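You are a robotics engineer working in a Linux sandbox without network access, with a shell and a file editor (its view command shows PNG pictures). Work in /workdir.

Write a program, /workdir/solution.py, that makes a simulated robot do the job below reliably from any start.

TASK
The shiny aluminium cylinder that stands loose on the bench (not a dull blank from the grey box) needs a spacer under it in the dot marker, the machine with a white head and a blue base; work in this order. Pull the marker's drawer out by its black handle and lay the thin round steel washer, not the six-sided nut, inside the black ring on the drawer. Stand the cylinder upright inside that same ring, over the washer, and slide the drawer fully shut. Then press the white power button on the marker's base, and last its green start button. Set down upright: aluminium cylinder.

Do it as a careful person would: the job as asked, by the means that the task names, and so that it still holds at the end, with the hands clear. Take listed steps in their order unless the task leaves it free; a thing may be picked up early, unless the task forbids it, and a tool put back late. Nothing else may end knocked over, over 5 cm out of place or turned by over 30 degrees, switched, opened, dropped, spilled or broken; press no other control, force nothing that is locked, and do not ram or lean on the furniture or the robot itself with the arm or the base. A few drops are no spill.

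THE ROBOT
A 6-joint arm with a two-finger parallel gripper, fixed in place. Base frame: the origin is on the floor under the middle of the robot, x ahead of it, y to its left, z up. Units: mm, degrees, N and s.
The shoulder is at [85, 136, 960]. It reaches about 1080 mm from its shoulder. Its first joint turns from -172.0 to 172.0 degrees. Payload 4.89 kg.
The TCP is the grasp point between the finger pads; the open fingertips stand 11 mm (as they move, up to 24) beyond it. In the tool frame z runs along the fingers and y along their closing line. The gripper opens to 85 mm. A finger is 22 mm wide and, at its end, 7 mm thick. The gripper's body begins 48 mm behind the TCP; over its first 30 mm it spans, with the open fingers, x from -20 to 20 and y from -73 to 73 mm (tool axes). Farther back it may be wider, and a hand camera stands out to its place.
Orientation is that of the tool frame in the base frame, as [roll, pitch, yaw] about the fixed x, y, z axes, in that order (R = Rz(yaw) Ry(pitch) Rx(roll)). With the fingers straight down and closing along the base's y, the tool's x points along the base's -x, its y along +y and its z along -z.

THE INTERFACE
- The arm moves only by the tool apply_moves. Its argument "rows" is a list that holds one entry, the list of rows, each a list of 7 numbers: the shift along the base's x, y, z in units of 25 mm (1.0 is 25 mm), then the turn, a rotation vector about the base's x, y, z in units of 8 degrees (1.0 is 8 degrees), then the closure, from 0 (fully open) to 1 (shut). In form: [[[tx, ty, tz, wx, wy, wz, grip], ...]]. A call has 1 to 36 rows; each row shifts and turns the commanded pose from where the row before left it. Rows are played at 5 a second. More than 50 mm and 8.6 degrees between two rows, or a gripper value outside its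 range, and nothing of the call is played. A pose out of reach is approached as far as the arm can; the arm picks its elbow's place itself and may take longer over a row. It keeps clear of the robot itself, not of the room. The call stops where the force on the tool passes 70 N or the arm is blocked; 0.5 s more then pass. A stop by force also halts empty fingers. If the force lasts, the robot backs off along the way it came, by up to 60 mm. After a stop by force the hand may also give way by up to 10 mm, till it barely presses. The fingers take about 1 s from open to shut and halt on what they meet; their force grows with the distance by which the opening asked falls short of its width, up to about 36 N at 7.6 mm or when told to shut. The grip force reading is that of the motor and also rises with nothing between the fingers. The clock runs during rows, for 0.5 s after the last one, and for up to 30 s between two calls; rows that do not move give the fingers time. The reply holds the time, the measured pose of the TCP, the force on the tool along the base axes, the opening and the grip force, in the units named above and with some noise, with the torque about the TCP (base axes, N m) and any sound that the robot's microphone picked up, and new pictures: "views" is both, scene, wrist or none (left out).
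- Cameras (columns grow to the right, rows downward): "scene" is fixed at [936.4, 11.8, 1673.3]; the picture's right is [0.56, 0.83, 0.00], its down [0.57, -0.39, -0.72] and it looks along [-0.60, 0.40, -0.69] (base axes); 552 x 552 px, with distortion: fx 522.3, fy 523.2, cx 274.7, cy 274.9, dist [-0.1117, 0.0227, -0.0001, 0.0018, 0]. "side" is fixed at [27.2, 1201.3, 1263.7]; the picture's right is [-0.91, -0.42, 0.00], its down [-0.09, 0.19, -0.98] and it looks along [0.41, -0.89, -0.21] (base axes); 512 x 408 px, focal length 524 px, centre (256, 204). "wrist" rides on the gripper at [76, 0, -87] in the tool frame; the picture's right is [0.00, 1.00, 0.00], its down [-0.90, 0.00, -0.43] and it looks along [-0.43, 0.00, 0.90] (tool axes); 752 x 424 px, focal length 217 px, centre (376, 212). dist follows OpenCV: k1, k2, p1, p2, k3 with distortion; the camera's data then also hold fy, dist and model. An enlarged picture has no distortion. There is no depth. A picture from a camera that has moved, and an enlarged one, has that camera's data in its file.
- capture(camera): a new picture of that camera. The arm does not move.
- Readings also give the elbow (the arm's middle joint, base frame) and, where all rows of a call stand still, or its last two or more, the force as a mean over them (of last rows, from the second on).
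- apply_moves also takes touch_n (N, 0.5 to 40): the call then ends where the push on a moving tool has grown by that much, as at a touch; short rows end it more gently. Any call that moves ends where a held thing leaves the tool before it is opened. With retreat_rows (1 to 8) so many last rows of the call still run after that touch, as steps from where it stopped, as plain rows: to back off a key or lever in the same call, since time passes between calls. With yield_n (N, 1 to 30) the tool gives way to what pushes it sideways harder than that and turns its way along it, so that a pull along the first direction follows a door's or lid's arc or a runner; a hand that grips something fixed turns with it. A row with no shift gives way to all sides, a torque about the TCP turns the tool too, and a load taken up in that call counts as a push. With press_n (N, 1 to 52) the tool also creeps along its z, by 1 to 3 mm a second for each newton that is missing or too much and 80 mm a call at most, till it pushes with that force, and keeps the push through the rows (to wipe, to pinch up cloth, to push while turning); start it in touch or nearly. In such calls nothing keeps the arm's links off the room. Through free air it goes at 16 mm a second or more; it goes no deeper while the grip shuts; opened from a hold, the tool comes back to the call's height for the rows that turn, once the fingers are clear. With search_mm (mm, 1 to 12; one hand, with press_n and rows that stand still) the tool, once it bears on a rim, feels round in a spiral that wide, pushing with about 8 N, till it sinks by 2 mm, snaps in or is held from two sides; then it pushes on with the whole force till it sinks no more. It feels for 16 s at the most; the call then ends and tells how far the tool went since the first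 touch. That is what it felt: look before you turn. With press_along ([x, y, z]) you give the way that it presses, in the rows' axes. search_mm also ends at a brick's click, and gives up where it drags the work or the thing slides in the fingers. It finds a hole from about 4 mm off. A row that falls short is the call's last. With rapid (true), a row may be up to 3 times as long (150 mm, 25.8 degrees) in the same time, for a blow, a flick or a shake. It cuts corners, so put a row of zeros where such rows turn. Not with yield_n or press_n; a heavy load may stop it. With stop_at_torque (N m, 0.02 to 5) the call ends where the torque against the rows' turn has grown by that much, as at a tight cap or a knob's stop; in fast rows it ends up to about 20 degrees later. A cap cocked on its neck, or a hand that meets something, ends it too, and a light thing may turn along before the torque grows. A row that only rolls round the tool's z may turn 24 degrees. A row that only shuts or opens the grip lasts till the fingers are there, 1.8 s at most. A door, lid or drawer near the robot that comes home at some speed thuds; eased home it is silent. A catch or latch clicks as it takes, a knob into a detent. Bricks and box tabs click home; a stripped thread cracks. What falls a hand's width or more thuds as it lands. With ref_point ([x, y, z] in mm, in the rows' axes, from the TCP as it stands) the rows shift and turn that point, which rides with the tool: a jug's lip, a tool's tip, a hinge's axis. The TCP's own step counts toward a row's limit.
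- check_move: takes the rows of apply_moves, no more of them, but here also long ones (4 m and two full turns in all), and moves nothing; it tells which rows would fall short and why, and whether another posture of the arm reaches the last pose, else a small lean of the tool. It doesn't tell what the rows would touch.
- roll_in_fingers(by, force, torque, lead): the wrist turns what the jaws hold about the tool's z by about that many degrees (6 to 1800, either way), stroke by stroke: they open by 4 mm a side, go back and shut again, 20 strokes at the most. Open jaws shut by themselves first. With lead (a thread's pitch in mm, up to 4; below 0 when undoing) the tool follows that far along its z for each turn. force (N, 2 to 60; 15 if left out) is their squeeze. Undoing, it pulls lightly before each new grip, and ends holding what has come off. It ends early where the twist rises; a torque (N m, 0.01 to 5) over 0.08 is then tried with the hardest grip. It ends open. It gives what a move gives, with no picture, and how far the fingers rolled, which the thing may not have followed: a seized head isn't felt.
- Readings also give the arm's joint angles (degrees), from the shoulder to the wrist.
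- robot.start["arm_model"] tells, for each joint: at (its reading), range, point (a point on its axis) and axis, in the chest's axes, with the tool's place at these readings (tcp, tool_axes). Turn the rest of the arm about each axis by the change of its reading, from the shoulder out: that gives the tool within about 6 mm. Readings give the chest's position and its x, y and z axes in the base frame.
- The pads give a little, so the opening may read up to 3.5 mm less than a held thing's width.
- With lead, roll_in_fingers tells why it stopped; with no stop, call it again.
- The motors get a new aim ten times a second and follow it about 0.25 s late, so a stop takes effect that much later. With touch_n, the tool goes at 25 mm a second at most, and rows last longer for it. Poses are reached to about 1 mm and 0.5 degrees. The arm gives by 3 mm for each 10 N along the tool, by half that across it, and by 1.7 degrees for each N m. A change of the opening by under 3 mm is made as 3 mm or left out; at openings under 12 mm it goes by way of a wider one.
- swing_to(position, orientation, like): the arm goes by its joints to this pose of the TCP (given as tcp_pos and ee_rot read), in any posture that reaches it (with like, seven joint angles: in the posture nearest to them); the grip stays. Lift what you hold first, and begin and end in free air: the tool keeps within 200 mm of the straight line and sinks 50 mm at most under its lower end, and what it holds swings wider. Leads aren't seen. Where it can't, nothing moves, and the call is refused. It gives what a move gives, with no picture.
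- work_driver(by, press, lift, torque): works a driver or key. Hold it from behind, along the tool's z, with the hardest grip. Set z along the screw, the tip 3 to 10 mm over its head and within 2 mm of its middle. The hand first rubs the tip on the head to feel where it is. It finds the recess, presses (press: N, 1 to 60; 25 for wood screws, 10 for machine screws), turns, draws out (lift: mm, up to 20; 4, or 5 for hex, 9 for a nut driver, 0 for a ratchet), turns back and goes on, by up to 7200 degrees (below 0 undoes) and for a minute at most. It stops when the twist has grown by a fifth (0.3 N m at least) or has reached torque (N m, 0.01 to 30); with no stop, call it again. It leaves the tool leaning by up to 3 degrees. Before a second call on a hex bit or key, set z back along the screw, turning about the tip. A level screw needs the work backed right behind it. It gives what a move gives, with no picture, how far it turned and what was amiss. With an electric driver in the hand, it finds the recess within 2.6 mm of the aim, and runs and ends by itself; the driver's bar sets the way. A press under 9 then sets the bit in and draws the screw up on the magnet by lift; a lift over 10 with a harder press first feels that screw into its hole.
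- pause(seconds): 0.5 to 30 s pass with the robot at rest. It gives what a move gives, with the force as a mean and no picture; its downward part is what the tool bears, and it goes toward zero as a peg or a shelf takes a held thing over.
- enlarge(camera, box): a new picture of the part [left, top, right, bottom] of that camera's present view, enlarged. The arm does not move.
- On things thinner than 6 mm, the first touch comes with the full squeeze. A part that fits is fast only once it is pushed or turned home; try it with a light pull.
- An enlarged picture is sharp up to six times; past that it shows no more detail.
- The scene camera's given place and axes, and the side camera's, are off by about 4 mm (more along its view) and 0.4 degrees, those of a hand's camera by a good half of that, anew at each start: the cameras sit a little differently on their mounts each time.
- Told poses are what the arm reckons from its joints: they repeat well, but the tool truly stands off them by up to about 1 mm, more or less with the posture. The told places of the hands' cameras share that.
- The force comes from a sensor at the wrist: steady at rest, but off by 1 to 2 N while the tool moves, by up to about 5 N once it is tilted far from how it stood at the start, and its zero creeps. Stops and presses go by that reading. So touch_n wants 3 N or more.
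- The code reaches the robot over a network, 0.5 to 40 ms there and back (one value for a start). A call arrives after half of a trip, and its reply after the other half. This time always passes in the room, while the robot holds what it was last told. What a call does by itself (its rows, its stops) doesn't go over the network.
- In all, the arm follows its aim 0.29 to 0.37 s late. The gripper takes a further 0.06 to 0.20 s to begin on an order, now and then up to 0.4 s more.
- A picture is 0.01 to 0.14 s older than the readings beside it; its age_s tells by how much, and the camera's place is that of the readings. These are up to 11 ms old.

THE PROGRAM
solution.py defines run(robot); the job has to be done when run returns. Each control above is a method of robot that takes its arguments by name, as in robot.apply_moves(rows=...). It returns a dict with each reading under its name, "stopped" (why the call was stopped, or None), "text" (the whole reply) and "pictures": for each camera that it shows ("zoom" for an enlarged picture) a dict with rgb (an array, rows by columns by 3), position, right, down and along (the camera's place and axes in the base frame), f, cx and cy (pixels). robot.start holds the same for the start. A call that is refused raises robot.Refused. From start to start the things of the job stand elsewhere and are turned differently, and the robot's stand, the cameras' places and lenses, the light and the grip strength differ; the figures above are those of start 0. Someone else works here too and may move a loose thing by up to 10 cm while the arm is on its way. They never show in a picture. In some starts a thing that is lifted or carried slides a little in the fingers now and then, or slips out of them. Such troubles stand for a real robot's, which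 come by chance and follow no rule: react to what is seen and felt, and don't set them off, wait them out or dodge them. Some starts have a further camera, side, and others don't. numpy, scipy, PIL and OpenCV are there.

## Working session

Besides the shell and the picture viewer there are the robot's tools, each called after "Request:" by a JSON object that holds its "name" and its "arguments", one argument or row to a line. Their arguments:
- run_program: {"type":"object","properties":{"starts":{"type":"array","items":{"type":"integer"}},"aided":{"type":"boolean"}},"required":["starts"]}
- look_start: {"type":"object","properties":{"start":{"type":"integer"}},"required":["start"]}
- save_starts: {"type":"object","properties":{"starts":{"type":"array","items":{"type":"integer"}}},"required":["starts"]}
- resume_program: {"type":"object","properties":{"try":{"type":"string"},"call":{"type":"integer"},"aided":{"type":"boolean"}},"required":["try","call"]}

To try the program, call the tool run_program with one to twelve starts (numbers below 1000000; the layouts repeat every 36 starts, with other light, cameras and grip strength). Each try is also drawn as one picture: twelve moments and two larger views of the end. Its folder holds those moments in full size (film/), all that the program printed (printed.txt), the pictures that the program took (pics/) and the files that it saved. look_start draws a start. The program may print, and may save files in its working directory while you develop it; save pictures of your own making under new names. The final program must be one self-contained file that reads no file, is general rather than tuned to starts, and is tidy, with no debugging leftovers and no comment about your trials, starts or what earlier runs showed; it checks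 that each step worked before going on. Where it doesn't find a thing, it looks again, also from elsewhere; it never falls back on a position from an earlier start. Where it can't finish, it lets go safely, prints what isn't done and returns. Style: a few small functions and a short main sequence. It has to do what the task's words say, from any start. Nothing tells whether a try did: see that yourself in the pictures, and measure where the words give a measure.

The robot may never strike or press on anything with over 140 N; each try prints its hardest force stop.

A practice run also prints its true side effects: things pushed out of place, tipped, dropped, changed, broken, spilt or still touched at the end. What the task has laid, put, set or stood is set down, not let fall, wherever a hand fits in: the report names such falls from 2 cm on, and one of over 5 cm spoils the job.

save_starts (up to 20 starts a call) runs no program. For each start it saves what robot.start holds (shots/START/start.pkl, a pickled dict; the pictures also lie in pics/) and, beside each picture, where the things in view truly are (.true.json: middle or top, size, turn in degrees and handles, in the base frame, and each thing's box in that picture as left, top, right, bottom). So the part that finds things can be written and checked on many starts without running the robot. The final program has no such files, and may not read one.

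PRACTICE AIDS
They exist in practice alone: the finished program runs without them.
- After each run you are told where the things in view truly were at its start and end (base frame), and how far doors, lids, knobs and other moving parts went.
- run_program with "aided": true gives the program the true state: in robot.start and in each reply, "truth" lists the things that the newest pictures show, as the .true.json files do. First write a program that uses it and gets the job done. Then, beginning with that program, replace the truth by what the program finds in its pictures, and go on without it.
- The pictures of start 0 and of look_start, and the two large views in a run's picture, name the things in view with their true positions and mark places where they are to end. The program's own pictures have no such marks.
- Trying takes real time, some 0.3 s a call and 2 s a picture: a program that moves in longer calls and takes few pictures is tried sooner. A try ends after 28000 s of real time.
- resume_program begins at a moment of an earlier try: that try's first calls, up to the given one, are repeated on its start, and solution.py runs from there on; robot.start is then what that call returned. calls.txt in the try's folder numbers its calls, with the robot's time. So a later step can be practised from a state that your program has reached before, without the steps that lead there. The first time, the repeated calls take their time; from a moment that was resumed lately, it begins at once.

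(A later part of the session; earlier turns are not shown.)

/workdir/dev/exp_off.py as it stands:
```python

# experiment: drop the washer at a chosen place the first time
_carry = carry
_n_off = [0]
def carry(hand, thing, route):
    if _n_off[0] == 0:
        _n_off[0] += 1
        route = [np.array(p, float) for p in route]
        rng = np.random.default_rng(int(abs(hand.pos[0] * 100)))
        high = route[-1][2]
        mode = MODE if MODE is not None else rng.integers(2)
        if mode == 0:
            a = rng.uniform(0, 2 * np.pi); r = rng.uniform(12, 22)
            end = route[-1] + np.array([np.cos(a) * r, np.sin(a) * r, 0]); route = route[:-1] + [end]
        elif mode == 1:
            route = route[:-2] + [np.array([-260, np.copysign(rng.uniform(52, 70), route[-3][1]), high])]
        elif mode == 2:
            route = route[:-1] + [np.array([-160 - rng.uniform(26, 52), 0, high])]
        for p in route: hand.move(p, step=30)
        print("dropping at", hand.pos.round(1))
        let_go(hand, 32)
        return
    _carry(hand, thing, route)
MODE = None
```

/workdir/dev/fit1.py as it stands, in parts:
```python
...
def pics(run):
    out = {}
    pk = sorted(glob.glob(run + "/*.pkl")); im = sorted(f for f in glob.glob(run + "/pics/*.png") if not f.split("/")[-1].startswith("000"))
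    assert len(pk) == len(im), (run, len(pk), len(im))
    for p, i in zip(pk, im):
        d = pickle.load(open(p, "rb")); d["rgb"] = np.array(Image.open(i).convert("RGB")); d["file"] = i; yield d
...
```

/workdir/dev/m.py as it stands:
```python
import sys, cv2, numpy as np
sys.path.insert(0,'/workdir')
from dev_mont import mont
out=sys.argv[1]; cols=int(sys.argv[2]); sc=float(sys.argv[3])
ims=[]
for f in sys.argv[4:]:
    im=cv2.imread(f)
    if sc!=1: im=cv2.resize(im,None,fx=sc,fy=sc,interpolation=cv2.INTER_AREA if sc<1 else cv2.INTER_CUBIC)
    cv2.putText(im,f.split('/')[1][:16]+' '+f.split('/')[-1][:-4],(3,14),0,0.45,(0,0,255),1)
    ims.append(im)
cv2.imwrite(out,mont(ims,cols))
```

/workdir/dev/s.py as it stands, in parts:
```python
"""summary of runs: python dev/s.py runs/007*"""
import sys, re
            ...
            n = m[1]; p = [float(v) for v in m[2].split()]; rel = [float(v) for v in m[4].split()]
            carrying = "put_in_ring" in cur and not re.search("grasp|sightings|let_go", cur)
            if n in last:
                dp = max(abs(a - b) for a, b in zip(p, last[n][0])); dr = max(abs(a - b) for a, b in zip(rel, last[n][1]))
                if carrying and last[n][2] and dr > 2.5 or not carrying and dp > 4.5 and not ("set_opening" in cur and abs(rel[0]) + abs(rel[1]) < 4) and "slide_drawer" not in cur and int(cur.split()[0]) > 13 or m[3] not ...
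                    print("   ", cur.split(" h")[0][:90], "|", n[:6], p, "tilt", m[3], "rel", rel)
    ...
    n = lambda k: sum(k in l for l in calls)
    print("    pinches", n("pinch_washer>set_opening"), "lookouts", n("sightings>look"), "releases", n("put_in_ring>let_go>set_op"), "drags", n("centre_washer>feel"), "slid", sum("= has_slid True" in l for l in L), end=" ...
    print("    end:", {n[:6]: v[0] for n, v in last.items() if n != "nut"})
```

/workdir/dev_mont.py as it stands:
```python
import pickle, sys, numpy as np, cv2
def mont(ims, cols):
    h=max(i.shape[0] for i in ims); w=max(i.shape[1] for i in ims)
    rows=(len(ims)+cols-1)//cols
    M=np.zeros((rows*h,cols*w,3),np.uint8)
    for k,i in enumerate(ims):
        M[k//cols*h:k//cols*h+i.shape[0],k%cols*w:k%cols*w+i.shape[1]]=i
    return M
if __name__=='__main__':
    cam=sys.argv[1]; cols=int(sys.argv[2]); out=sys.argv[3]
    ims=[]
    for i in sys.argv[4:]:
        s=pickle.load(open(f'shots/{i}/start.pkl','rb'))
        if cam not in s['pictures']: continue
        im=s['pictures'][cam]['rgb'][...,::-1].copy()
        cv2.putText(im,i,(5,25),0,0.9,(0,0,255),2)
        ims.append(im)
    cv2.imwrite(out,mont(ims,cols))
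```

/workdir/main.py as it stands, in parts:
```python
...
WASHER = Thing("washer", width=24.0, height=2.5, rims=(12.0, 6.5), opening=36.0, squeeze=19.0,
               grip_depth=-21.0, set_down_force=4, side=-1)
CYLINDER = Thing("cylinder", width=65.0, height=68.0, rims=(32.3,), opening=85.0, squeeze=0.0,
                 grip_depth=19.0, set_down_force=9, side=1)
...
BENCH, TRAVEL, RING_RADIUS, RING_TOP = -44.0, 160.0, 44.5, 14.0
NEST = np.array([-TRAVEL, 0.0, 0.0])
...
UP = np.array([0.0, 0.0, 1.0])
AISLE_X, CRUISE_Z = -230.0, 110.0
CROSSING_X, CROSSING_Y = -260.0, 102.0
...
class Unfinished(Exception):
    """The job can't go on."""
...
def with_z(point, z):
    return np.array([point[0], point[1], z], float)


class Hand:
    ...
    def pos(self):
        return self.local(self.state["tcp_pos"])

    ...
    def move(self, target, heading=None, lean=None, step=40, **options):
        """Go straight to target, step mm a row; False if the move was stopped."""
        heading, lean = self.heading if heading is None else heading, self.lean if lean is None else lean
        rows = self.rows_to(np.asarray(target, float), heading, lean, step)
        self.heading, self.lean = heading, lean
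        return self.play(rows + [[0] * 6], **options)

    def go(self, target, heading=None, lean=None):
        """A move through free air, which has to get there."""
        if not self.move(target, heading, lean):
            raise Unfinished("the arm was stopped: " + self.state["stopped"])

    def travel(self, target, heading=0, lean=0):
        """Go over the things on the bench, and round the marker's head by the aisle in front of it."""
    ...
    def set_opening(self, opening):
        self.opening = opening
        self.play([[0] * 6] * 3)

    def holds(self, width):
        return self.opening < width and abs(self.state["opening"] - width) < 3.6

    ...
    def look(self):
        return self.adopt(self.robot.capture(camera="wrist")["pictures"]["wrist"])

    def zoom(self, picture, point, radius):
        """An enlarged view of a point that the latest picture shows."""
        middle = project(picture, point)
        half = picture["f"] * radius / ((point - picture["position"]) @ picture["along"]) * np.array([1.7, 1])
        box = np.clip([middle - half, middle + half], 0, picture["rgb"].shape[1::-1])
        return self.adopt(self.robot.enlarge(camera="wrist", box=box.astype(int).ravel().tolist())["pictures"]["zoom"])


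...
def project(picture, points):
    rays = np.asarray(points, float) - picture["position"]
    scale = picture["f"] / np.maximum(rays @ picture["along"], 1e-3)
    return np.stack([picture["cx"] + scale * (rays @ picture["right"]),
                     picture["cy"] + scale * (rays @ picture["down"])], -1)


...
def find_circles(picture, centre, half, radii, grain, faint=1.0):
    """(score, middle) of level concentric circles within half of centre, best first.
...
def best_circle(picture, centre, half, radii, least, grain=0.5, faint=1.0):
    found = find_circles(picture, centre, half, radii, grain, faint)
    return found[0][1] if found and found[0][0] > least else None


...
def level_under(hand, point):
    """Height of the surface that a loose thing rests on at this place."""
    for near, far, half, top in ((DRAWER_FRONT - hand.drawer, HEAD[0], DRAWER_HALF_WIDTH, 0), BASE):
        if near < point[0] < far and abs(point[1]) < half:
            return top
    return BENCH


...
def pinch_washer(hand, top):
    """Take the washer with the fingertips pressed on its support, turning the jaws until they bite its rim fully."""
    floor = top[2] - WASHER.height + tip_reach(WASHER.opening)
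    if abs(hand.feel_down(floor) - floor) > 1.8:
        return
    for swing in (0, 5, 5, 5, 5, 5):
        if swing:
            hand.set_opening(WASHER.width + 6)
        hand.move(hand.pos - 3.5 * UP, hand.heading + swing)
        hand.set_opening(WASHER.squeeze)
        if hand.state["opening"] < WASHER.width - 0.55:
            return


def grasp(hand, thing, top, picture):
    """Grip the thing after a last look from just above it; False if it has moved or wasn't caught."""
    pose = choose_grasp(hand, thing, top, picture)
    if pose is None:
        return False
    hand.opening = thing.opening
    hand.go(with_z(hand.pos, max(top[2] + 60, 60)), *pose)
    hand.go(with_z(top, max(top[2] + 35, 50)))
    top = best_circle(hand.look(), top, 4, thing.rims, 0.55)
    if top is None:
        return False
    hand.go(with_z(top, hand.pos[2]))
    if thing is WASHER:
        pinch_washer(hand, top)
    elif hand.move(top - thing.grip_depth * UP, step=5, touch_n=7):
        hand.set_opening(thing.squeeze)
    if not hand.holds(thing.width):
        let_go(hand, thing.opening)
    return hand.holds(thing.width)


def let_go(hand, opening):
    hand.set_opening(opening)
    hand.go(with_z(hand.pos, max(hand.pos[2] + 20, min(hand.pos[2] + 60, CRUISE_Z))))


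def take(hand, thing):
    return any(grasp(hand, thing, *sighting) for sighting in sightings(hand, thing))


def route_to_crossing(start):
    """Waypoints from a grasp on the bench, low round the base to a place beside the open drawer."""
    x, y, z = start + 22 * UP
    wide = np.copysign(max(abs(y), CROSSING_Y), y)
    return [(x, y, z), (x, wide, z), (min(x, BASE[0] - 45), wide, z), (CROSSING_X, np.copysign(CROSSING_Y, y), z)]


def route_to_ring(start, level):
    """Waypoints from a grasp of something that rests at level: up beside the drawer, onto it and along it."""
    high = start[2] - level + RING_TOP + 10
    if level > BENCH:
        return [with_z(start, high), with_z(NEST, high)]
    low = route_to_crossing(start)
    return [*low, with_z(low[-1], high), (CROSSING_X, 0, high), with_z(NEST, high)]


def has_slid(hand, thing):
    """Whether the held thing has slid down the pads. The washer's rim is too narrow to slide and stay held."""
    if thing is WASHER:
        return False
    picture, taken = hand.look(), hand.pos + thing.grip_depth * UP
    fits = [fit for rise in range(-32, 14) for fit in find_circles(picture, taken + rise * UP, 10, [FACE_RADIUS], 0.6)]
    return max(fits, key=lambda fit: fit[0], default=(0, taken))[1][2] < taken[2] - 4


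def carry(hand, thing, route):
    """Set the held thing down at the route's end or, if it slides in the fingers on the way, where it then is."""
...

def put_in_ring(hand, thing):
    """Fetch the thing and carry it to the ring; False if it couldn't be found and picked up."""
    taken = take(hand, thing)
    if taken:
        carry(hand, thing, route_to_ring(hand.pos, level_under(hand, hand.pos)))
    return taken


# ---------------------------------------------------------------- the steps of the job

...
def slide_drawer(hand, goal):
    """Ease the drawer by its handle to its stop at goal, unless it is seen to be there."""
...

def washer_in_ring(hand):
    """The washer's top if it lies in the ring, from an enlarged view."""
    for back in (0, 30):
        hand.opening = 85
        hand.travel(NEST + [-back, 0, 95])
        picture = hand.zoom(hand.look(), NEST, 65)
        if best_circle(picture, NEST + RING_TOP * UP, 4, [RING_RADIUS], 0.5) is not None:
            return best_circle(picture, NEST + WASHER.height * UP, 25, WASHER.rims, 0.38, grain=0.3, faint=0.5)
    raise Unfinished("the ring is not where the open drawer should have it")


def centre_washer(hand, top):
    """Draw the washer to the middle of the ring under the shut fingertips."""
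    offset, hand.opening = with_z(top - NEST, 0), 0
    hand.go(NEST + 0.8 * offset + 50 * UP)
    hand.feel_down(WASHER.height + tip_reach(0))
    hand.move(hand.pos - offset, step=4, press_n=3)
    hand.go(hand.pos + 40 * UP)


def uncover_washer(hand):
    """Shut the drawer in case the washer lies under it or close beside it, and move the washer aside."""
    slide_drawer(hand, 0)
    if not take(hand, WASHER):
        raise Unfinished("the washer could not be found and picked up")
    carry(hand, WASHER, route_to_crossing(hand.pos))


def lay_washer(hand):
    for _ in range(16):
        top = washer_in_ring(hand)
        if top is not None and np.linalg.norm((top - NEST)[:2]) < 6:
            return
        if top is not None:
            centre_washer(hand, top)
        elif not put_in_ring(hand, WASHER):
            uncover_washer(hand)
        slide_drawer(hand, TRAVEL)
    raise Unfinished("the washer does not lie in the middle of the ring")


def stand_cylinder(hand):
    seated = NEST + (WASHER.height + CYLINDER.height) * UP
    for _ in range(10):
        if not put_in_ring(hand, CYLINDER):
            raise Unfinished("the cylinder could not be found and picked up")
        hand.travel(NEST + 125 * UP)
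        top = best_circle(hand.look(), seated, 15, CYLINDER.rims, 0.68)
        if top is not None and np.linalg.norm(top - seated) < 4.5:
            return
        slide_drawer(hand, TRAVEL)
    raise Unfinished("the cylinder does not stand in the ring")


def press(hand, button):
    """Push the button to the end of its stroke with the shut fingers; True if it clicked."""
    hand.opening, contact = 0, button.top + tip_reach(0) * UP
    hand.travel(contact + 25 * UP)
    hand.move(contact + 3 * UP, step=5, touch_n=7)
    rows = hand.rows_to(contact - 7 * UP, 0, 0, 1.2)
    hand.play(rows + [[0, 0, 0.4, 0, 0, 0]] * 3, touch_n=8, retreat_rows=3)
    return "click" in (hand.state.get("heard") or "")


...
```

```bash
cd /workdir && f() { grep -v "reaches\|TRUE nut\|has_slid" | cut -c1-170 | sed 's/lay_washer>//; s/put_in_ring>/p>/; s/take>//'; }; tail -22 runs/018_start6/log.txt | f; echo; grep -n "TRUE washer\|choose_grasp\b.*[)e] $\|candidates" runs/018_start14/log.txt | grep -v reaches | sed -n '8,24p' | cut -c1-170; echo; grep -B3 -A3 "centre_washer t" runs/018_start16/log.txt | grep "TRUE\|centre_washer t" | cut -c1-130
```

```text
76 p>grasp>pinch_washer t110 [-259.5 -101.5  -21.2] h80 l0 F [-2.7, -0.8, 16.0] op 31.1  
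77 p>grasp>pinch_washer>set_opening t112 [-259.  -102.1  -20.9] h80 l0 F [2.1, 1.1, 15.5] op 23.9  
      TRUE washer [-258.7 -100.6  -44.5] tilt 180  rel [  0.4   1.5 -23.6]
78 p>grasp>pinch_washer>set_opening t114 [-259.1 -102.   -20.8] h80 l0 F [0.2, -0.2, -0.5] op 30.1  
79 p>grasp>pinch_washer t116 [-258.9 -102.1  -21.4] h85 l0 F [-1.3, 0.7, 22.0] op 31.7  
80 p>grasp>pinch_washer>set_opening t118 [-258.3 -102.1  -20.7] h85 l0 F [0.3, 2.7, 24.4] op 23.9  
81 p>grasp>pinch_washer>set_opening t120 [-258.4 -102.   -20.6] h85 l0 F [-0.6, -0.3, 0.3] op 30.1  
82 p>grasp>pinch_washer t121 [-258.8 -101.5  -21.6] h90 l0 F [-2.2, 1.9, 30.3] op 32.8  
83 p>grasp>pinch_washer>set_opening t123 [-257.3 -101.8  -20.8] h90 l0 F [-0.8, 1.8, 30.6] op 23.9  
      TRUE washer [-257.3 -100.6  -44.5] tilt 180  rel [  0.1   1.2 -23.7]
84 p>grasp>pinch_washer>set_opening t125 [-257.3 -101.8  -20.7] h90 l0 F [-1.0, 0.0, -0.5] op 30.1  
85 p>grasp>pinch_washer t127 [-258.2 -101.7  -21.2] h95 l0 F [-1.9, 2.2, 36.9] op 29.2  
86 p>grasp>pinch_washer>set_opening t128 [-258.2 -101.7  -21.2] h95 l0 F [-2.3, 2.6, 37.3] op 29.2  
87 p>grasp>pinch_washer>set_opening t131 [-257.8 -102.4  -20.5] h95 l0 F [-0.4, 0.3, -0.7] op 29.5  
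      TRUE washer [-258.  -101.3  -44.5] tilt 180  rel [ -0.2   1.1 -24. ]
88 p>grasp>pinch_washer t133 [-258.1 -102.2  -21.5] h100 l0 F [-4.0, 0.9, 45.4] op 29.2  
89 p>grasp>pinch_washer>set_opening t134 [-258.3 -102.3  -36. ] h100 l0 F [2.6, 3.9, 12.9] op 72.0  
90 p>grasp>let_go>set_opening t140 [-257.8 -102.3  -23.7] h100 l0 F [-5.3, -1.5, 28.0] op 41.6  
91 p>grasp>let_go t140 [-261.  -101.4   15.9] h100 l0 F [0.6, -0.5, -1.5] op 28.8  stopped in row 3: the held thing left the tool; the commanded
92 withdraw>set_opening t142 [-261.1 -101.4   15.9] h100 l0 F [0.5, -0.3, -1.6] op 48.8  
93 withdraw t143 [-261.7 -101.3  150.2] h100 l0 F [-0.4, 0.1, 0.0] op 49.1  
cpu 1.336328507 mount [ 1.4  1.8  0.2 -0.   0.   0.1]

79:      TRUE washer [-214.6 -125.8  -21.3] tilt 0  rel [ -0.1   0.4 -23. ]
81:      TRUE washer [-260.6 -101.1  -21.3] tilt 0  rel [ -0.5   0.4 -22.8]
83:      TRUE washer [-259.9 -101.9   24.8] tilt 1  rel [ -0.1   1.  -22.6]
85:      TRUE washer [-260.   -52.4   24.8] tilt 0  rel [ -0.1  -0.  -22.2]
87:      TRUE washer [-260.   -52.4    0.8] tilt 0  rel [ -0.1   0.1 -46.2]
101:   = candidates [array([ -45.3, -220.8,  -41.5]), array([ -72.3, -134.6,  -16.5])] 
118:   = candidates [array([ -44. , -218.8,  -41.5]), array([ -75.4, -131.4,  -16.5])] 
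135:   = candidates [array([ -46.1, -222.6,  -41.5]), array([-58.8, 149.1, -41.5]), array([ -57. , -148.6,  -41.5])] 
152:   = candidates [array([ -42.9, -221.8,  -41.5]), array([ -68.6, -136. ,  -16.5])] 
169:   = candidates [array([ -41.9, -228.7,  -41.5]), array([-260.9,  -53.9,    2.5]), array([-252.5,  -93.6,  -41.5])] 
184:   = candidates [array([ -45.5, -221. ,  -41.5]), array([ -73. , -134.8,  -16.5])] 
201:   = candidates [array([ -43.8, -218.5,  -41.5]), array([ -75.7, -131.2,  -16.5])] 
218:   = candidates [array([ -46.3, -222.9,  -41.5]), array([ -57.7, -148.8,  -41.5]), array([-58.4, 148.8, -41.5])] 
235:   = candidates [array([ -42.6, -221.7,  -41.5]), array([ -68.4, -136.3,  -16.5])] 
252:   = candidates [array([ -41.7, -229. ,  -41.5]), array([-260.8,  -53.5,    2.5]), array([-72.4, 134.9, -16.5])] 
274:      TRUE washer [-115.   -51.4    0.8] tilt 0  rel [ 94.7 -50.9  -7.2]
277:      TRUE washer [-107.2  -52.1    0.8] tilt 0  rel [ 90.8 -51.8  -7. ]

65 lay_washer>centre_washer t101 [-153.4   12.    49.5] h0 l0 F [1.1, 0.0, -0.1] op 0.0  
      TRUE washer [-182.1    4.5   -0.4] tilt 0  rel [-28.7  -7.6 -49.9]
68 lay_washer>centre_washer t107 [-160.6   -2.3   23.4] h0 l0 F [-0.8, 2.9, 3.7] op 0.0  
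      TRUE washer [-184.2    3.8   -0.4] tilt 0  rel [-23.6   6.1 -23.8]
69 lay_washer>centre_washer t109 [-161.1   -3.1   62.2] h0 l0 F [0.4, 0.2, -0.5] op 0.0  
      TRUE washer [-183.5    3.1   -0.4] tilt 0  rel [-22.4   6.1 -62.6]
78 lay_washer>centre_washer t121 [-178.6    2.1   50.4] h0 l0 F [1.1, 0.4, -0.7] op 0.0  
81 lay_washer>centre_washer t127 [-156.    -0.8   26.1] h0 l0 F [-0.4, 1.0, 1.1] op 0.0  
      TRUE marker drawer [-204.7    0.1   -6.4] tilt None 154.3 rel [-48.7   1.  -32.5]
      TRUE washer [-165.1    0.3   -0.4] tilt 0  rel [ -9.1   1.2 -26.5]
82 lay_washer>centre_washer t128 [-155.9   -1.3   65.4] h0 l0 F [0.3, 0.7, -1.2] op 0.0  
      TRUE washer [-164.4   -0.4   -0.4] tilt 0  rel [ -8.5   1.  -65.7]
102 lay_washer>centre_washer t156 [-167.4    0.    50.4] h0 l0 F [0.8, 0.7, -0.4] op 0.0  
105 lay_washer>centre_washer t161 [-158.2   -0.1   26.2] h0 l0 F [-1.1, -0.8, 4.2] op 0.0  
      TRUE marker drawer [-205.4   -0.6   -6.4] tilt None 155.3 rel [-47.2  -0.5 -32.6]
      TRUE washer [-163.7    0.3   -0.4] tilt 0  rel [ -5.5   0.4 -26.6]
106 lay_washer>centre_washer t162 [-158.3   -0.    64.1] h0 l0 F [0.9, -0.1, -1.9] op 0.0  
126 lay_washer>centre_washer t189 [-165.     0.    50.8] h0 l0 F [0.9, 0.1, -0.3] op 0.0  
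129 lay_washer>centre_washer t194 [-158.3   -0.1   26.1] h0 l0 F [-1.6, -0.9, 3.2] op 0.0  
      TRUE marker drawer [-206.8   -0.6   -6.4] tilt None 156.7 rel [-48.5  -0.5 -32.5]
      TRUE washer [-161.6   -0.4   -0.4] tilt 0  rel [ -3.3  -0.3 -26.5]
130 lay_washer>centre_washer t196 [-158.7    0.1   64. ] h0 l0 F [0.3, -0.1, -1.9] op 0.0  
```

```bash
cd /workdir && python - <<'EOF'
s=open('main.py').read()
def rep(a,b,n=1):
    global s
    assert s.count(a)==n,(a,s.count(a))
    s=s.replace(a,b)
rep('''    for swing in (0, 5, 5, 5, 5, 5):
        if swing:
            hand.set_opening(WASHER.width + 6)
        hand.move(hand.pos - 3.5 * UP, hand.heading + swing)
        hand.set_opening(WASHER.squeeze)
        if hand.state["opening"] < WASHER.width - 0.55:
            return
''','''    hand.move(hand.pos - 3.5 * UP)
    hand.set_opening(WASHER.squeeze)
    for _ in range(5):
        if hand.holds(WASHER.width) and hand.state["opening"] > WASHER.width - 0.55:
            hand.set_opening(WASHER.width + 6)
            hand.move(hand.pos, hand.heading + 5)
            hand.set_opening(WASHER.squeeze)
''')
rep('''    hand.go(with_z(hand.pos, max(hand.pos[2] + 20, min(hand.pos[2] + 60, CRUISE_Z))))''','''    hand.move(with_z(hand.pos, max(hand.pos[2] + 20, min(hand.pos[2] + 60, CRUISE_Z))))''')
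open('main.py','w').write(s)
s=open('dev/exp_off.py').read()
rep('''        for p in route: hand.move''','''        elif mode == 3:
            route = route[:-2] + [np.array([rng.uniform(-265, -220), rng.uniform(-40, 10), high])]
        for p in route: hand.move''')
rep("rng.integers(2)","rng.choice([2, 3])")
open('dev/exp_off.py','w').write(s)
EOF
cat main.py dev/exp_off.py dev/footer.py > solution.py; cat dev/fit1.py | head -20
```

```text
import sys, glob, pickle, numpy as np, cv2
sys.path.insert(0, "/workdir")
import main as M
from PIL import Image
np.set_printoptions(precision=1, suppress=True, linewidth=200)
def load(p):
    d = pickle.load(open(p, "rb")); run, n = p.rsplit("/", 1); 
    return d, run, int(n[:3])
import re
def pics(run):
    out = {}
    pk = sorted(glob.glob(run + "/*.pkl")); im = sorted(f for f in glob.glob(run + "/pics/*.png") if not f.split("/")[-1].startswith("000"))
    assert len(pk) == len(im), (run, len(pk), len(im))
    for p, i in zip(pk, im):
        d = pickle.load(open(p, "rb")); d["rgb"] = np.array(Image.open(i).convert("RGB")); d["file"] = i; yield d
if __name__ == "__main__":
  for run in sorted(glob.glob("runs/00[57]_*")):
    for d in pics(run):
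        if "held_top" in d["who"]:
            t = d["truth"]["turned aluminium part"]["local"] + [0, 0, 34]
```

Request:
{"name": "run_program", "arguments": {
  "starts": [2,4,7,9,11,42],
  "aided": true
}}

```text
start 2: the program ran to its end; ended at 326 s after 295 calls; force stops 0; side effects: none; picture: runs/019_start2/film.png
truly, at the start (base frame, mm): marker drawer middle [601.0, 629.0, 939.0], slid to 0.0 (shut 0.0, open 160.0); washer middle [619.0, 307.0, 901.0], turned 159.0 degrees; marker nest top [637.0, 665.0, 944.0], turned 45.0 degrees; turned aluminium part middle [277.0, 573.0, 934.0], turned -133.0 degrees; marker power button middle [470.0, 654.0, 935.0], slid to -0.0 (shut 0.0, open 4.0); marker start button middle [626.0, 498.0, 935.0], slid to -0.0 (shut 0.0, open 4.0)
truly, at the end (base frame, mm): marker drawer middle [601.0, 629.0, 939.0], slid to -0.0 (shut 0.0, open 160.0); washer middle [587.0, 609.0, 945.0], turned 166.0 degrees; marker nest top [637.0, 665.0, 944.0], turned 45.0 degrees; turned aluminium part middle [277.0, 573.0, 934.0], turned -133.0 degrees; marker power button middle [470.0, 654.0, 935.0], slid to -0.0 (shut 0.0, open 4.0); marker start button middle [626.0, 498.0, 935.0], slid to -0.0 (shut 0.0, open 4.0); nut middle [670.0, 389.0, 904.0], turned 45.0 degrees; bench scale middle [792.0, 283.0, 909.0], turned -45.0 degrees; bench scale tare button middle [770.0, 183.0, 919.0], slid to -0.0 (shut 0.0, open 2.0); left side bench drawer middle [688.0, 411.0, 777.0], slid to 0.0 (shut 0.0, open 425.0); raw aluminium blank middle [961.0, 501.0, 938.0], turned 169.0 degrees; raw aluminium blank middle [1028.0, 434.0, 938.0], turned 107.0 degrees
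truly, parts that move: marker drawer slides from 0 (shut) to 160 (open) mm: 0 at the start, 0 to 160 on the way, -0 at the end; marker power button slides from 0 (shut) to 4 (open) mm: -0 at the start, -0 to -0 on the way, -0 at the end; marker start button slides from 0 (shut) to 4 (open) mm: -0 at the start, -0 to -0 on the way, -0 at the end; left side bench drawer slides from 0 (shut) to 425 (open) mm: 0 at the start, 0 to 0 on the way, 0 at the end; bench scale tare button slides from 0 (shut) to 2 (open) mm: -0 at the start, -0 to -0 on the way, -0 at the end; marking stylus slides from 0 (shut) to 24 (open) mm: -0 at the start, -0 to -0 on the way, -0 at the end
dropping at [-232.4   -3.4   47.3]
Stopped because the washer could not be found and picked up. Not done: lay the washer in the ring; stand the cylinder on it; shut the drawer; press the power button; press the start button

start 4: the program ran to its end; ended at 272 s after 240 calls; force stops 0; side effects: none; picture: runs/019_start4/film.png
truly, at the start (base frame, mm): marker drawer middle [601.0, 558.0, 939.0], slid to 0.0 (shut 0.0, open 160.0); washer middle [578.0, 259.0, 901.0], turned 122.0 degrees; marker nest top [637.0, 594.0, 944.0], turned 45.0 degrees; turned aluminium part middle [286.0, 526.0, 934.0], turned 45.0 degrees; marker power button middle [470.0, 583.0, 935.0], slid to -0.0 (shut 0.0, open 4.0); marker start button middle [626.0, 428.0, 935.0], slid to -0.0 (shut 0.0, open 4.0)
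truly, at the end (base frame, mm): marker drawer middle [601.0, 558.0, 939.0], slid to -0.0 (shut 0.0, open 160.0); washer middle [608.0, 563.0, 959.0], turned 118.0 degrees; marker nest top [637.0, 594.0, 944.0], turned 45.0 degrees; turned aluminium part middle [286.0, 526.0, 934.0], turned 45.0 degrees; marker power button middle [470.0, 583.0, 935.0], slid to -0.0 (shut 0.0, open 4.0); marker start button middle [626.0, 428.0, 935.0], slid to -0.0 (shut 0.0, open 4.0); marking stylus middle [637.0, 594.0, 1052.0], slid to -0.0 (shut 0.0, open 24.0); nut middle [653.0, 300.0, 904.0], turned 45.0 degrees
truly, parts that move: marker drawer slides from 0 (shut) to 160 (open) mm: 0 at the start, 0 to 160 on the way, -0 at the end; marker power button slides from 0 (shut) to 4 (open) mm: -0 at the start, -0 to -0 on the way, -0 at the end; marker start button slides from 0 (shut) to 4 (open) mm: -0 at the start, -0 to -0 on the way, -0 at the end; marking stylus slides from 0 (shut) to 24 (open) mm: -0 at the start, -0 to -0 on the way, -0 at the end; bench scale tare button slides from 0 (shut) to 2 (open) mm: -0 at the start, -0 to -0 on the way, -0 at the end; left side bench drawer slides from 0 (shut) to 425 (open) mm: 0 at the start, 0 to 0 on the way, 0 at the end
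dropping at [-201.7   -0.5   47.5]
Stopped because the washer could not be found and picked up. Not done: lay the washer in the ring; stand the cylinder on it; shut the drawer; press the power button; press the start button

start 7: the program ran to its end; ended at 256 s after 228 calls; force stops 0; side effects: none; picture: runs/019_start7/film.png
truly, at the start (base frame, mm): marker drawer middle [601.0, 700.0, 939.0], slid to 0.0 (shut 0.0, open 160.0); washer middle [577.0, 462.0, 901.0], turned 66.0 degrees; marker nest top [636.0, 735.0, 944.0], turned 45.0 degrees; turned aluminium part middle [351.0, 602.0, 934.0], turned -132.0 degrees; marker power button middle [470.0, 725.0, 935.0], slid to -0.0 (shut 0.0, open 4.0); marker start button middle [626.0, 569.0, 935.0], slid to -0.0 (shut 0.0, open 4.0)
truly, at the end (base frame, mm): marker drawer middle [601.0, 700.0, 939.0], slid to -0.0 (shut 0.0, open 160.0); washer middle [603.0, 701.0, 954.0], turned 72.0 degrees; marker nest top [636.0, 735.0, 944.0], turned 45.0 degrees; turned aluminium part middle [351.0, 602.0, 934.0], turned -132.0 degrees; marker power button middle [470.0, 725.0, 935.0], slid to -0.0 (shut 0.0, open 4.0); marker start button middle [626.0, 569.0, 935.0], slid to -0.0 (shut 0.0, open 4.0); nut middle [687.0, 475.0, 904.0], turned 45.0 degrees; bench scale middle [792.0, 354.0, 909.0], turned -45.0 degrees; bench scale tare button middle [770.0, 254.0, 919.0], slid to -0.0 (shut 0.0, open 2.0); marking stylus middle [636.0, 735.0, 1052.0], slid to -0.0 (shut 0.0, open 24.0); raw aluminium blank middle [961.0, 572.0, 938.0], turned 169.0 degrees; raw aluminium blank middle [1028.0, 505.0, 938.0], turned 107.0 degrees; raw aluminium blank middle [1026.0, 637.0,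 938.0], turned -160.0 degrees; grey stock box middle [1061.0, 537.0, 925.0], turned 45.0 degrees
truly, parts that move: marker drawer slides from 0 (shut) to 160 (open) mm: 0 at the start, 0 to 160 on the way, -0 at the end; marker power button slides from 0 (shut) to 4 (open) mm: -0 at the start, -0 to -0 on the way, -0 at the end; marker start button slides from 0 (shut) to 4 (open) mm: -0 at the start, -0 to -0 on the way, -0 at the end; marking stylus slides from 0 (shut) to 24 (open) mm: -0 at the start, -0 to -0 on the way, -0 at the end; bench scale tare button slides from 0 (shut) to 2 (open) mm: -0 at the start, -0 to -0 on the way, -0 at the end; left side bench drawer slides from 0 (shut) to 425 (open) mm: 0 at the start, 0 to 0 on the way, 0 at the end
dropping at [-204.8    0.3   47.6]
Stopped because the washer could not be found and picked up. Not done: lay the washer in the ring; stand the cylinder on it; shut the drawer; press the power button; press the start button

start 9: the program ran to its end; ended at 629 s after 456 calls; force stops 0; side effects: none; picture: runs/019_start9/film.png
truly, at the start (base frame, mm): marker drawer middle [601.0, 629.0, 939.0], slid to 0.0 (shut 0.0, open 160.0); washer middle [590.0, 426.0, 901.0], turned -172.0 degrees; marker nest top [636.0, 665.0, 944.0], turned 45.0 degrees; turned aluminium part middle [397.0, 769.0, 934.0], turned 43.0 degrees; marker power button middle [470.0, 654.0, 935.0], slid to -0.0 (shut 0.0, open 4.0); marker start button middle [626.0, 499.0, 935.0], slid to -0.0 (shut 0.0, open 4.0)
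truly, at the end (base frame, mm): marker drawer middle [601.0, 629.0, 939.0], slid to 0.0 (shut 0.0, open 160.0); washer middle [638.0, 664.0, 945.0], turned 179.0 degrees; marker nest top [636.0, 665.0, 944.0], turned 45.0 degrees; turned aluminium part middle [637.0, 664.0, 981.0], turned 43.0 degrees; marker power button middle [470.0, 654.0, 935.0], slid to -0.0 (shut 0.0, open 4.0); marker start button middle [626.0, 499.0, 935.0], slid to -0.0 (shut 0.0, open 4.0); nut middle [759.0, 477.0, 904.0], turned 45.0 degrees; bench scale middle [792.0, 283.0, 909.0], turned -45.0 degrees; left side bench drawer middle [688.0, 411.0, 777.0], slid to 0.0 (shut 0.0, open 425.0); raw aluminium blank middle [961.0, 501.0, 938.0], turned 169.0 degrees; bench scale tare button middle [770.0, 183.0, 919.0], slid to -0.0 (shut 0.0, open 2.0); raw aluminium blank middle [1028.0, 434.0, 938.0], turned 107.0 degrees
truly, parts that move: marker drawer slides from 0 (shut) to 160 (open) mm: 0 at the start, 0 to 160 on the way, 0 at the end; marker power button slides from 0 (shut) to 4 (open) mm: -0 at the start, -0 to -0 on the way, -0 at the end; marker start button slides from 0 (shut) to 4 (open) mm: -0 at the start, -0 to -0 on the way, -0 at the end; left side bench drawer slides from 0 (shut) to 425 (open) mm: 0 at the start, 0 to 0 on the way, 0 at the end; bench scale tare button slides from 0 (shut) to 2 (open) mm: -0 at the start, -0 to -0 on the way, -0 at the end; marking stylus slides from 0 (shut) to 24 (open) mm: -0 at the start, -0 to 15.5 on the way, -0 at the end
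dropping at [-237.9  -31.2    1.8]
Done.

start 11: the program ran to its end; ended at 507 s after 377 calls; force stops 0; side effects: none; picture: runs/019_start11/film.png
truly, at the start (base frame, mm): marker drawer middle [636.0, 594.0, 939.0], slid to 0.0 (shut 0.0, open 160.0); washer middle [668.0, 282.0, 901.0], turned 145.0 degrees; marker nest top [672.0, 629.0, 944.0], turned 45.0 degrees; turned aluminium part middle [338.0, 626.0, 934.0], turned -138.0 degrees; marker power button middle [506.0, 619.0, 935.0], slid to -0.0 (shut 0.0, open 4.0); marker start button middle [661.0, 463.0, 935.0], slid to -0.0 (shut 0.0, open 4.0)
truly, at the end (base frame, mm): marker drawer middle [636.0, 594.0, 939.0], slid to 0.0 (shut 0.0, open 160.0); washer middle [673.0, 628.0, 945.0], turned 149.0 degrees; marker nest top [672.0, 629.0, 944.0], turned 45.0 degrees; turned aluminium part middle [671.0, 629.0, 981.0], turned -137.0 degrees; marker power button middle [506.0, 619.0, 935.0], slid to -0.0 (shut 0.0, open 4.0); marker start button middle [661.0, 463.0, 935.0], slid to -0.0 (shut 0.0, open 4.0); marking stylus middle [672.0, 629.0, 1052.0], slid to -0.0 (shut 0.0, open 24.0); nut middle [800.0, 446.0, 904.0], turned 45.0 degrees; bench scale middle [827.0, 247.0, 909.0], turned -45.0 degrees; raw aluminium blank middle [996.0, 466.0, 938.0], turned 169.0 degrees; bench scale tare button middle [805.0, 148.0, 919.0], slid to -0.0 (shut 0.0, open 2.0); raw aluminium blank middle [1061.0, 531.0, 938.0], turned -160.0 degrees; raw aluminium blank middle [1064.0, 399.0, 938.0], turned 107.0 degrees
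truly, parts that move: marker drawer slides from 0 (shut) to 160 (open) mm: 0 at the start, 0 to 160 on the way, 0 at the end; marker power button slides from 0 (shut) to 4 (open) mm: -0 at the start, -0 to -0 on the way, -0 at the end; marker start button slides from 0 (shut) to 4 (open) mm: -0 at the start, -0 to -0 on the way, -0 at the end; marking stylus slides from 0 (shut) to 24 (open) mm: -0 at the start, -0 to 15.5 on the way, -0 at the end; bench scale tare button slides from 0 (shut) to 2 (open) mm: -0 at the start, -0 to -0 on the way, -0 at the end; left side bench drawer slides from 0 (shut) to 425 (open) mm: 0 at the start, 0 to 0 on the way, 0 at the end
dropping at [-208.5    0.4   47.8]
Done.

start 42: the program ran to its end; ended at 309 s after 243 calls; force stops 0; side effects: none; picture: runs/019_start42/film.png
truly, at the start (base frame, mm): marker drawer middle [601.0, 629.0, 939.0], slid to 0.0 (shut 0.0, open 160.0); washer middle [627.0, 291.0, 901.0], turned 3.0 degrees; marker nest top [637.0, 665.0, 944.0], turned 45.0 degrees; turned aluminium part middle [388.0, 551.0, 934.0], turned -134.0 degrees; marker power button middle [470.0, 654.0, 935.0], slid to -0.0 (shut 0.0, open 4.0); marker start button middle [626.0, 498.0, 935.0], slid to -0.0 (shut 0.0, open 4.0); bench scale tare button middle [770.0, 183.0, 919.0], slid to -0.0 (shut 0.0, open 2.0); bench scale middle [792.0, 283.0, 909.0], turned -45.0 degrees
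truly, at the end (base frame, mm): marker drawer middle [601.0, 629.0, 939.0], slid to -0.0 (shut 0.0, open 160.0); washer middle [595.0, 624.0, 945.0], turned -2.0 degrees; marker nest top [637.0, 665.0, 944.0], turned 45.0 degrees; turned aluminium part middle [388.0, 551.0, 934.0], turned -134.0 degrees; marker power button middle [470.0, 654.0, 935.0], slid to -0.0 (shut 0.0, open 4.0); marker start button middle [626.0, 498.0, 935.0], slid to -0.0 (shut 0.0, open 4.0); marking stylus middle [637.0, 665.0, 1052.0], slid to -0.0 (shut 0.0, open 24.0)
truly, parts that move: marker drawer slides from 0 (shut) to 160 (open) mm: 0 at the start, 0 to 160 on the way, -0 at the end; marker power button slides from 0 (shut) to 4 (open) mm: -0 at the start, -0 to -0 on the way, -0 at the end; marker start button slides from 0 (shut) to 4 (open) mm: -0 at the start, -0 to -0 on the way, -0 at the end; bench scale tare button slides from 0 (shut) to 2 (open) mm: -0 at the start, -0 to -0 on the way, -0 at the end; marking stylus slides from 0 (shut) to 24 (open) mm: -0 at the start, -0 to -0 on the way, -0 at the end; left side bench drawer slides from 0 (shut) to 425 (open) mm: 0 at the start, 0 to 0 on the way, 0 at the end
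dropping at [-208.9    0.1   47.6]
Stopped because the washer could not be found and picked up. Not done: lay the washer in the ring; stand the cylinder on it; shut the drawer; press the power button; press the start button
```

```bash
cd /workdir && for d in runs/019*; do echo -n "$d: "; grep -A2 "let_go>set_opening" $d/log.txt | grep "TRUE washer" | head -1 | cut -c1-70; done
cat > dev/ondrawer.py <<'EOF'
import sys; sys.path.insert(0,"/workdir/dev")
from fit1 import *
for run in sys.argv[1:]:
    seen=set()
    for d in pics(run):
        t=d["truth"].get("washer")
        if t is None or t["local"][2]<-5 or t["local"][0]>-150 or "put_in_ring" not in d["who"] and "washer_in_ring" not in d["who"]: continue
        key=tuple(np.round(d["tcp"]/10))+(d["who"][-4:],)
        if key in seen: continue
        seen.add(key)
        top=t["local"]+[0,0,1.25]
        px=M.project(d,top)
        if not(0<px[0]<d["rgb"].shape[1] and 0<px[1]<d["rgb"].shape[0]) or np.linalg.norm(top-d["position"])>260: continue
        o=[]
        for grain,faint in((1,1),(.5,1),(.5,.4)):
            f=M.find_circles(d,top,3,M.WASHER.rims,grain,faint); o.append("%.2f"%(f[0][0] if f else 0))
        print(run[-7:],d["file"].split("/")[-1],d["tcp"].round(),top,t.get("tilt"),*o)
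EOF
python dev/ondrawer.py runs/019_start{2,4,7,11,42} | cut -c1-130
```

```text
runs/019_start11: runs/019_start2:       TRUE washer [-233.4   -3.5    0.5] tilt 0  rel [ -1.1  -0.1 -46.
runs/019_start4:       TRUE washer [-201.7   -0.8   14. ] tilt 0  rel [ -0.1  -0.4 -33.
runs/019_start42:       TRUE washer [-217.5    0.5    0.8] tilt 0  rel [ -8.6   0.4 -46.
runs/019_start7:       TRUE washer [-206.9   -0.5    9. ] tilt 55  rel [ -2.   -0.8 -38
runs/019_start9:       TRUE washer [-238.5  -32.2  -43.8] tilt 0  rel [ -0.6  -0.9 -45.
_start2 079_wrist.png [-159.    0.   96.] [-233.4   -3.5    1.8] 0 0.48 0.41 0.56
_start2 091_wrist.png [-112. -134.   90.] [-233.4   -3.5    1.8] 0 0.52 0.60 0.70
_start2 125_wrist.png [-107. -135.   90.] [-233.4   -3.5    1.8] 0 0.49 0.57 0.64
_start2 136_wrist.png [-111.  134.   91.] [-233.4   -3.5    1.8] 0 0.40 0.39 0.47
_start4 079_wrist.png [-160.    1.   95.] [-201.7   -0.8   15.3] 0 0.64 0.70 0.73
_start4 080_zoom.png [-160.    1.   95.] [-201.7   -0.8   15.3] 0 0.60 0.70 0.74
_start4 085_wrist.png [-236.   10.   90.] [-201.7   -0.8   15.3] 0 0.78 0.78 0.82
_start4 107_wrist.png [-238.   -1.   90.] [-201.7   -0.8   15.3] 0 0.84 0.81 0.84
_start4 117_wrist.png [-108. -136.   90.] [-201.7   -0.8   15.3] 0 0.63 0.72 0.76
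_start4 123_wrist.png [-235.  -11.   90.] [-201.7   -0.8   15.3] 0 0.83 0.78 0.81
_start4 128_wrist.png [-111.  135.   89.] [-201.7   -0.8   15.3] 0 0.68 0.83 0.86
_start7 078_wrist.png [-160.    0.   94.] [-206.9   -0.5   10.3] 55 0.64 0.46 0.50
_start7 079_zoom.png [-160.    0.   94.] [-206.9   -0.5   10.3] 55 0.57 0.48 0.55
_start7 100_wrist.png [ -97. -148.   90.] [-206.9   -0.5   10.3] 55 0.00 0.00 0.00
_start7 111_wrist.png [-108. -136.   89.] [-206.9   -0.5   10.3] 55 0.00 0.00 0.00
_start7 162_wrist.png [-111.  135.   90.] [-206.9   -0.5   10.3] 55 0.00 0.00 0.23
start11 357_wrist.png [-160.   -0.   96.] [-159.9   -1.1    1.9] 0 0.35 0.33 0.50
start11 358_zoom.png [-160.   -0.   96.] [-159.9   -1.1    1.9] 0 0.48 0.49 0.64
start11 375_wrist.png [-260.  102.   27.] [-159.9   -1.1    1.9] 0 0.00 0.00 0.00
start11 377_wrist.png [-260.  102.   73.] [-159.9   -1.1    1.9] 0 0.00 0.00 0.00
start11 379_wrist.png [-260.   -0.   73.] [-159.9   -1.1    1.9] 0 0.00 0.00 0.00
start42 075_wrist.png [-161.   -1.   94.] [-217.5    0.5    2. ] 0 0.52 0.44 0.51
start42 076_zoom.png [-161.   -1.   94.] [-217.5    0.5    2. ] 0 0.34 0.34 0.38
start42 088_wrist.png [-113. -135.   90.] [-217.5    0.5    2. ] 0 0.44 0.53 0.59
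start42 110_wrist.png [ -97. -147.   89.] [-217.5    0.5    2. ] 0 0.49 0.58 0.64
start42 156_wrist.png [-99. 149.  90.] [-217.5    0.5    2. ] 0 0.63 0.75 0.80
start42 182_wrist.png [-113.  134.   91.] [-217.5    0.5    2. ] 0 0.62 0.74 0.79
```

```bash
cd /workdir && python dev/m.py view/a.png 2 0.8 runs/019_start2/pics/079_wrist.png runs/019_start42/pics/076_zoom.png runs/019_start4/pics/080_zoom.png runs/019_start7/pics/079_zoom.png
```

```text
(no output)
```

View /workdir/view/a.png

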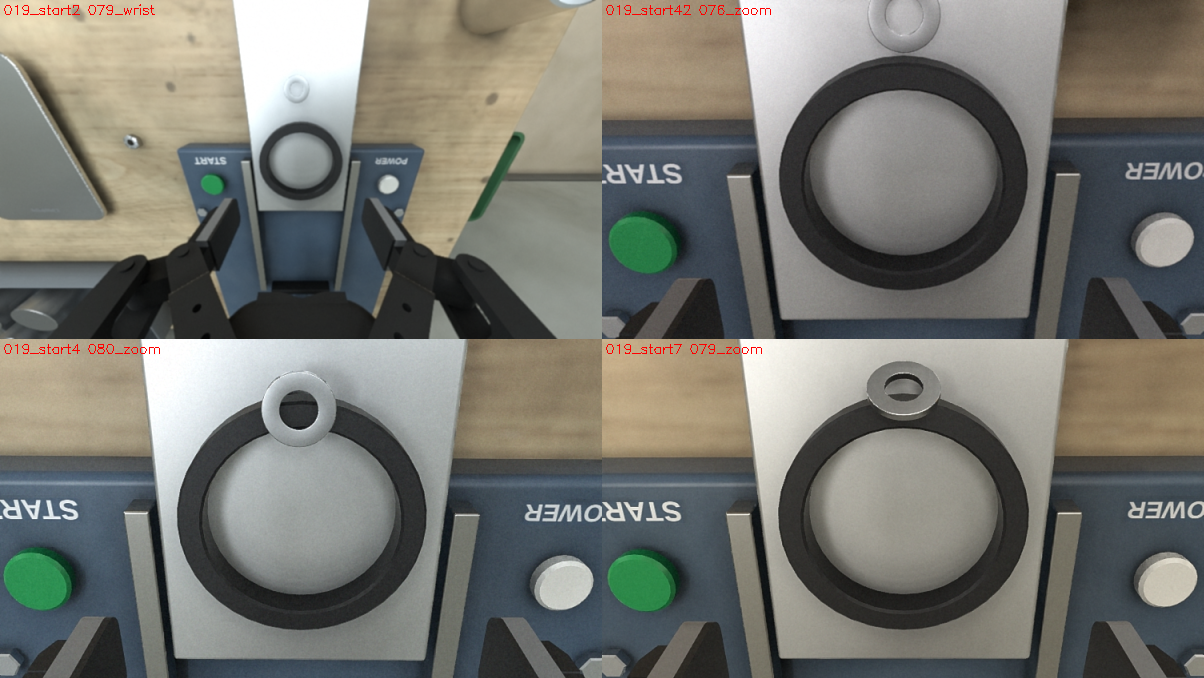

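```bash
cd /workdir && cat > dev/nut.py <<'EOF'
import sys; sys.path.insert(0,"/workdir/dev")
from fit1 import *
W=[];N=[]
for run in sorted(glob.glob("runs/01[4589]_*")):
    for d in pics(run):
        if not d["who"].endswith("sightings>look") or "washer" not in d["who"] or d["tcp"][2]>100: continue
        for name,out in (("washer",W),("nut",N)):
            t=d["truth"].get(name)
            if t is None or t["local"][2]>-30: continue
            top=M.with_z(t["local"],-41.5)
            if np.linalg.norm((top-d["tcp"])[:2]-[40,0])>25: continue
            o=[]
            for rims in (M.WASHER.rims,[12.0],[6.5]):
                f=M.find_circles(d,top,8,rims,.5,1); 
                if rims is M.WASHER.rims: c=f[0][1] if f else top
                else: f=M.find_circles(d,c,1,rims,.5,1)
                o.append(f[0][0] if f else 0)
            out.append(o)
            if name=="nut": size=t.get("size"); last=d["file"]
W=np.array(W);N=np.array(N)
np.set_printoptions(precision=2)
print(len(W),"washer pct 0,5,50\n",np.percentile(W,[0,5,50],axis=0)); print(len(N),"nut pct 50,95,100\n",np.percentile(N,[50,95,100],axis=0),size,last)
EOF
python dev/nut.py
```

```text
59 washer pct 0,5,50
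 [[0.73 0.75 0.7 ]
 [0.75 0.76 0.75]
 [0.87 0.89 0.86]]
154 nut pct 50,95,100
 [[0.58 0.   0.62]
 [0.66 0.66 0.72]
 [0.68 0.7  0.75]] [19.0, 16.0, 8.0] runs/019_start9/pics/326_wrist.png
```

```bash
cd /workdir && python - <<'EOF'
s=open('main.py').read()
def rep(a,b,n=1):
    global s
    assert s.count(a)==n,(a,s.count(a))
    s=s.replace(a,b)
def between(a,b,new):
    global s
    i=s.index(a); j=s.index(b,i)
    s=s[:i]+new+s[j:]
rep("top = best_circle(hand.look(), top, 4, thing.rims, 0.55)","top = best_circle(hand.look(), top, 4, thing.rims, 0.4, faint=0.5)")
between("def route_to_ring(","def has_slid(",'''def route_to_ring(hand):
    """Waypoints from a grasp: up beside the drawer, over its edge and along it to the ring."""
    level = level_under(hand, hand.pos)
    high = hand.pos[2] - level + RING_TOP + 10
    if level > BENCH:
        return [with_z(hand.pos, high), with_z(NEST, high)]
    low = route_to_crossing(hand)
    return [*low, with_z(low[-1], high), (CROSSING_X, 0, high), with_z(NEST, high)]


''')
rep("def route_to_crossing(start):","def route_to_crossing(hand):")
rep("x, y, z = start + 22 * UP","x, y, z = hand.pos + 22 * UP")
between("def put_in_ring(","# ---------------------------------------------------------------- the steps",'')
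between("def washer_in_ring(","def centre_washer(",'''def washer_on_drawer(hand):
    """The washer's top and an enlarged view of it if it lies on the drawer, where its outline is faint."""
    hand.opening = 85
    hand.travel(NEST + 95 * UP)
    picture = hand.look()
    for middle, half in ((NEST, 25), (NEST - [105, 0, 0], 55)):
        view = hand.zoom(picture, middle, half + 40)
        top = best_circle(view, middle + WASHER.height * UP, half, WASHER.rims, 0.38, grain=0.3, faint=0.5)
        if top is not None:
            return top, view
    return None, picture


''')
rep("route_to_crossing(hand.pos))","route_to_crossing(hand))")
between("def lay_washer(","def press(",'''def lay_washer(hand):
    for _ in range(16):
        top, picture = washer_on_drawer(hand)
        if top is None:
            if take(hand, WASHER):
                carry(hand, WASHER, route_to_ring(hand))
            else:
                uncover_washer(hand)
        elif np.linalg.norm(top - NEST) > RING_RADIUS:
            if grasp(hand, WASHER, top, picture):
                carry(hand, WASHER, route_to_ring(hand))
        elif np.linalg.norm(top - NEST) > 6:
            centre_washer(hand, top)
        else:
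            return
        slide_drawer(hand, TRAVEL)
    raise Unfinished("the washer does not lie in the middle of the ring")


def stand_cylinder(hand):
    seated = NEST + (WASHER.height + CYLINDER.height) * UP
    for _ in range(10):
        if not take(hand, CYLINDER):
            raise Unfinished("the cylinder could not be found and picked up")
        carry(hand, CYLINDER, route_to_ring(hand))
        hand.travel(NEST + 125 * UP)
        top = best_circle(hand.look(), seated, 15, CYLINDER.rims, 0.68)
        if top is not None and np.linalg.norm(top - seated) < 4.5:
            return
        slide_drawer(hand, TRAVEL)
    raise Unfinished("the cylinder does not stand in the ring")


''')
open('main.py','w').write(s)
s=open('dev/exp_off.py').read()
rep("MODE = None","MODE = 3")
rep("route = route[:-2] + [np.array([rng.uniform(-265, -220), rng.uniform(-40, 10), high])]","route = route[:-1] + [np.array([rng.uniform(-265, -217), rng.uniform(-45, 10), high])]")
rep("for p in route: hand.move(p, step=30)","for p in route:\n            if not hand.move(p, step=30): break")
open('dev/exp_off.py','w').write(s)
s=open('dev/s.py').read()
rep('''carrying = "put_in_ring" in cur and not re.search("grasp|sightings|let_go", cur)''','''carrying = "carry" in cur and not re.search("grasp|sightings|let_go", cur)''')
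rep('n("put_in_ring>let_go>set_op")','n("carry>let_go>set_op")')
rep('''m[3] not in ("0", "1", "2", "None")''','''m[3] not in ("0", "1", "2", "None", "180", "179")''')
open('dev/s.py','w').write(s)
EOF
cat main.py dev/exp_off.py dev/footer.py > solution.py; python -c "import ast;ast.parse(open('solution.py').read())"; awk 'length>120' main.py
```

```text
(no output)
```

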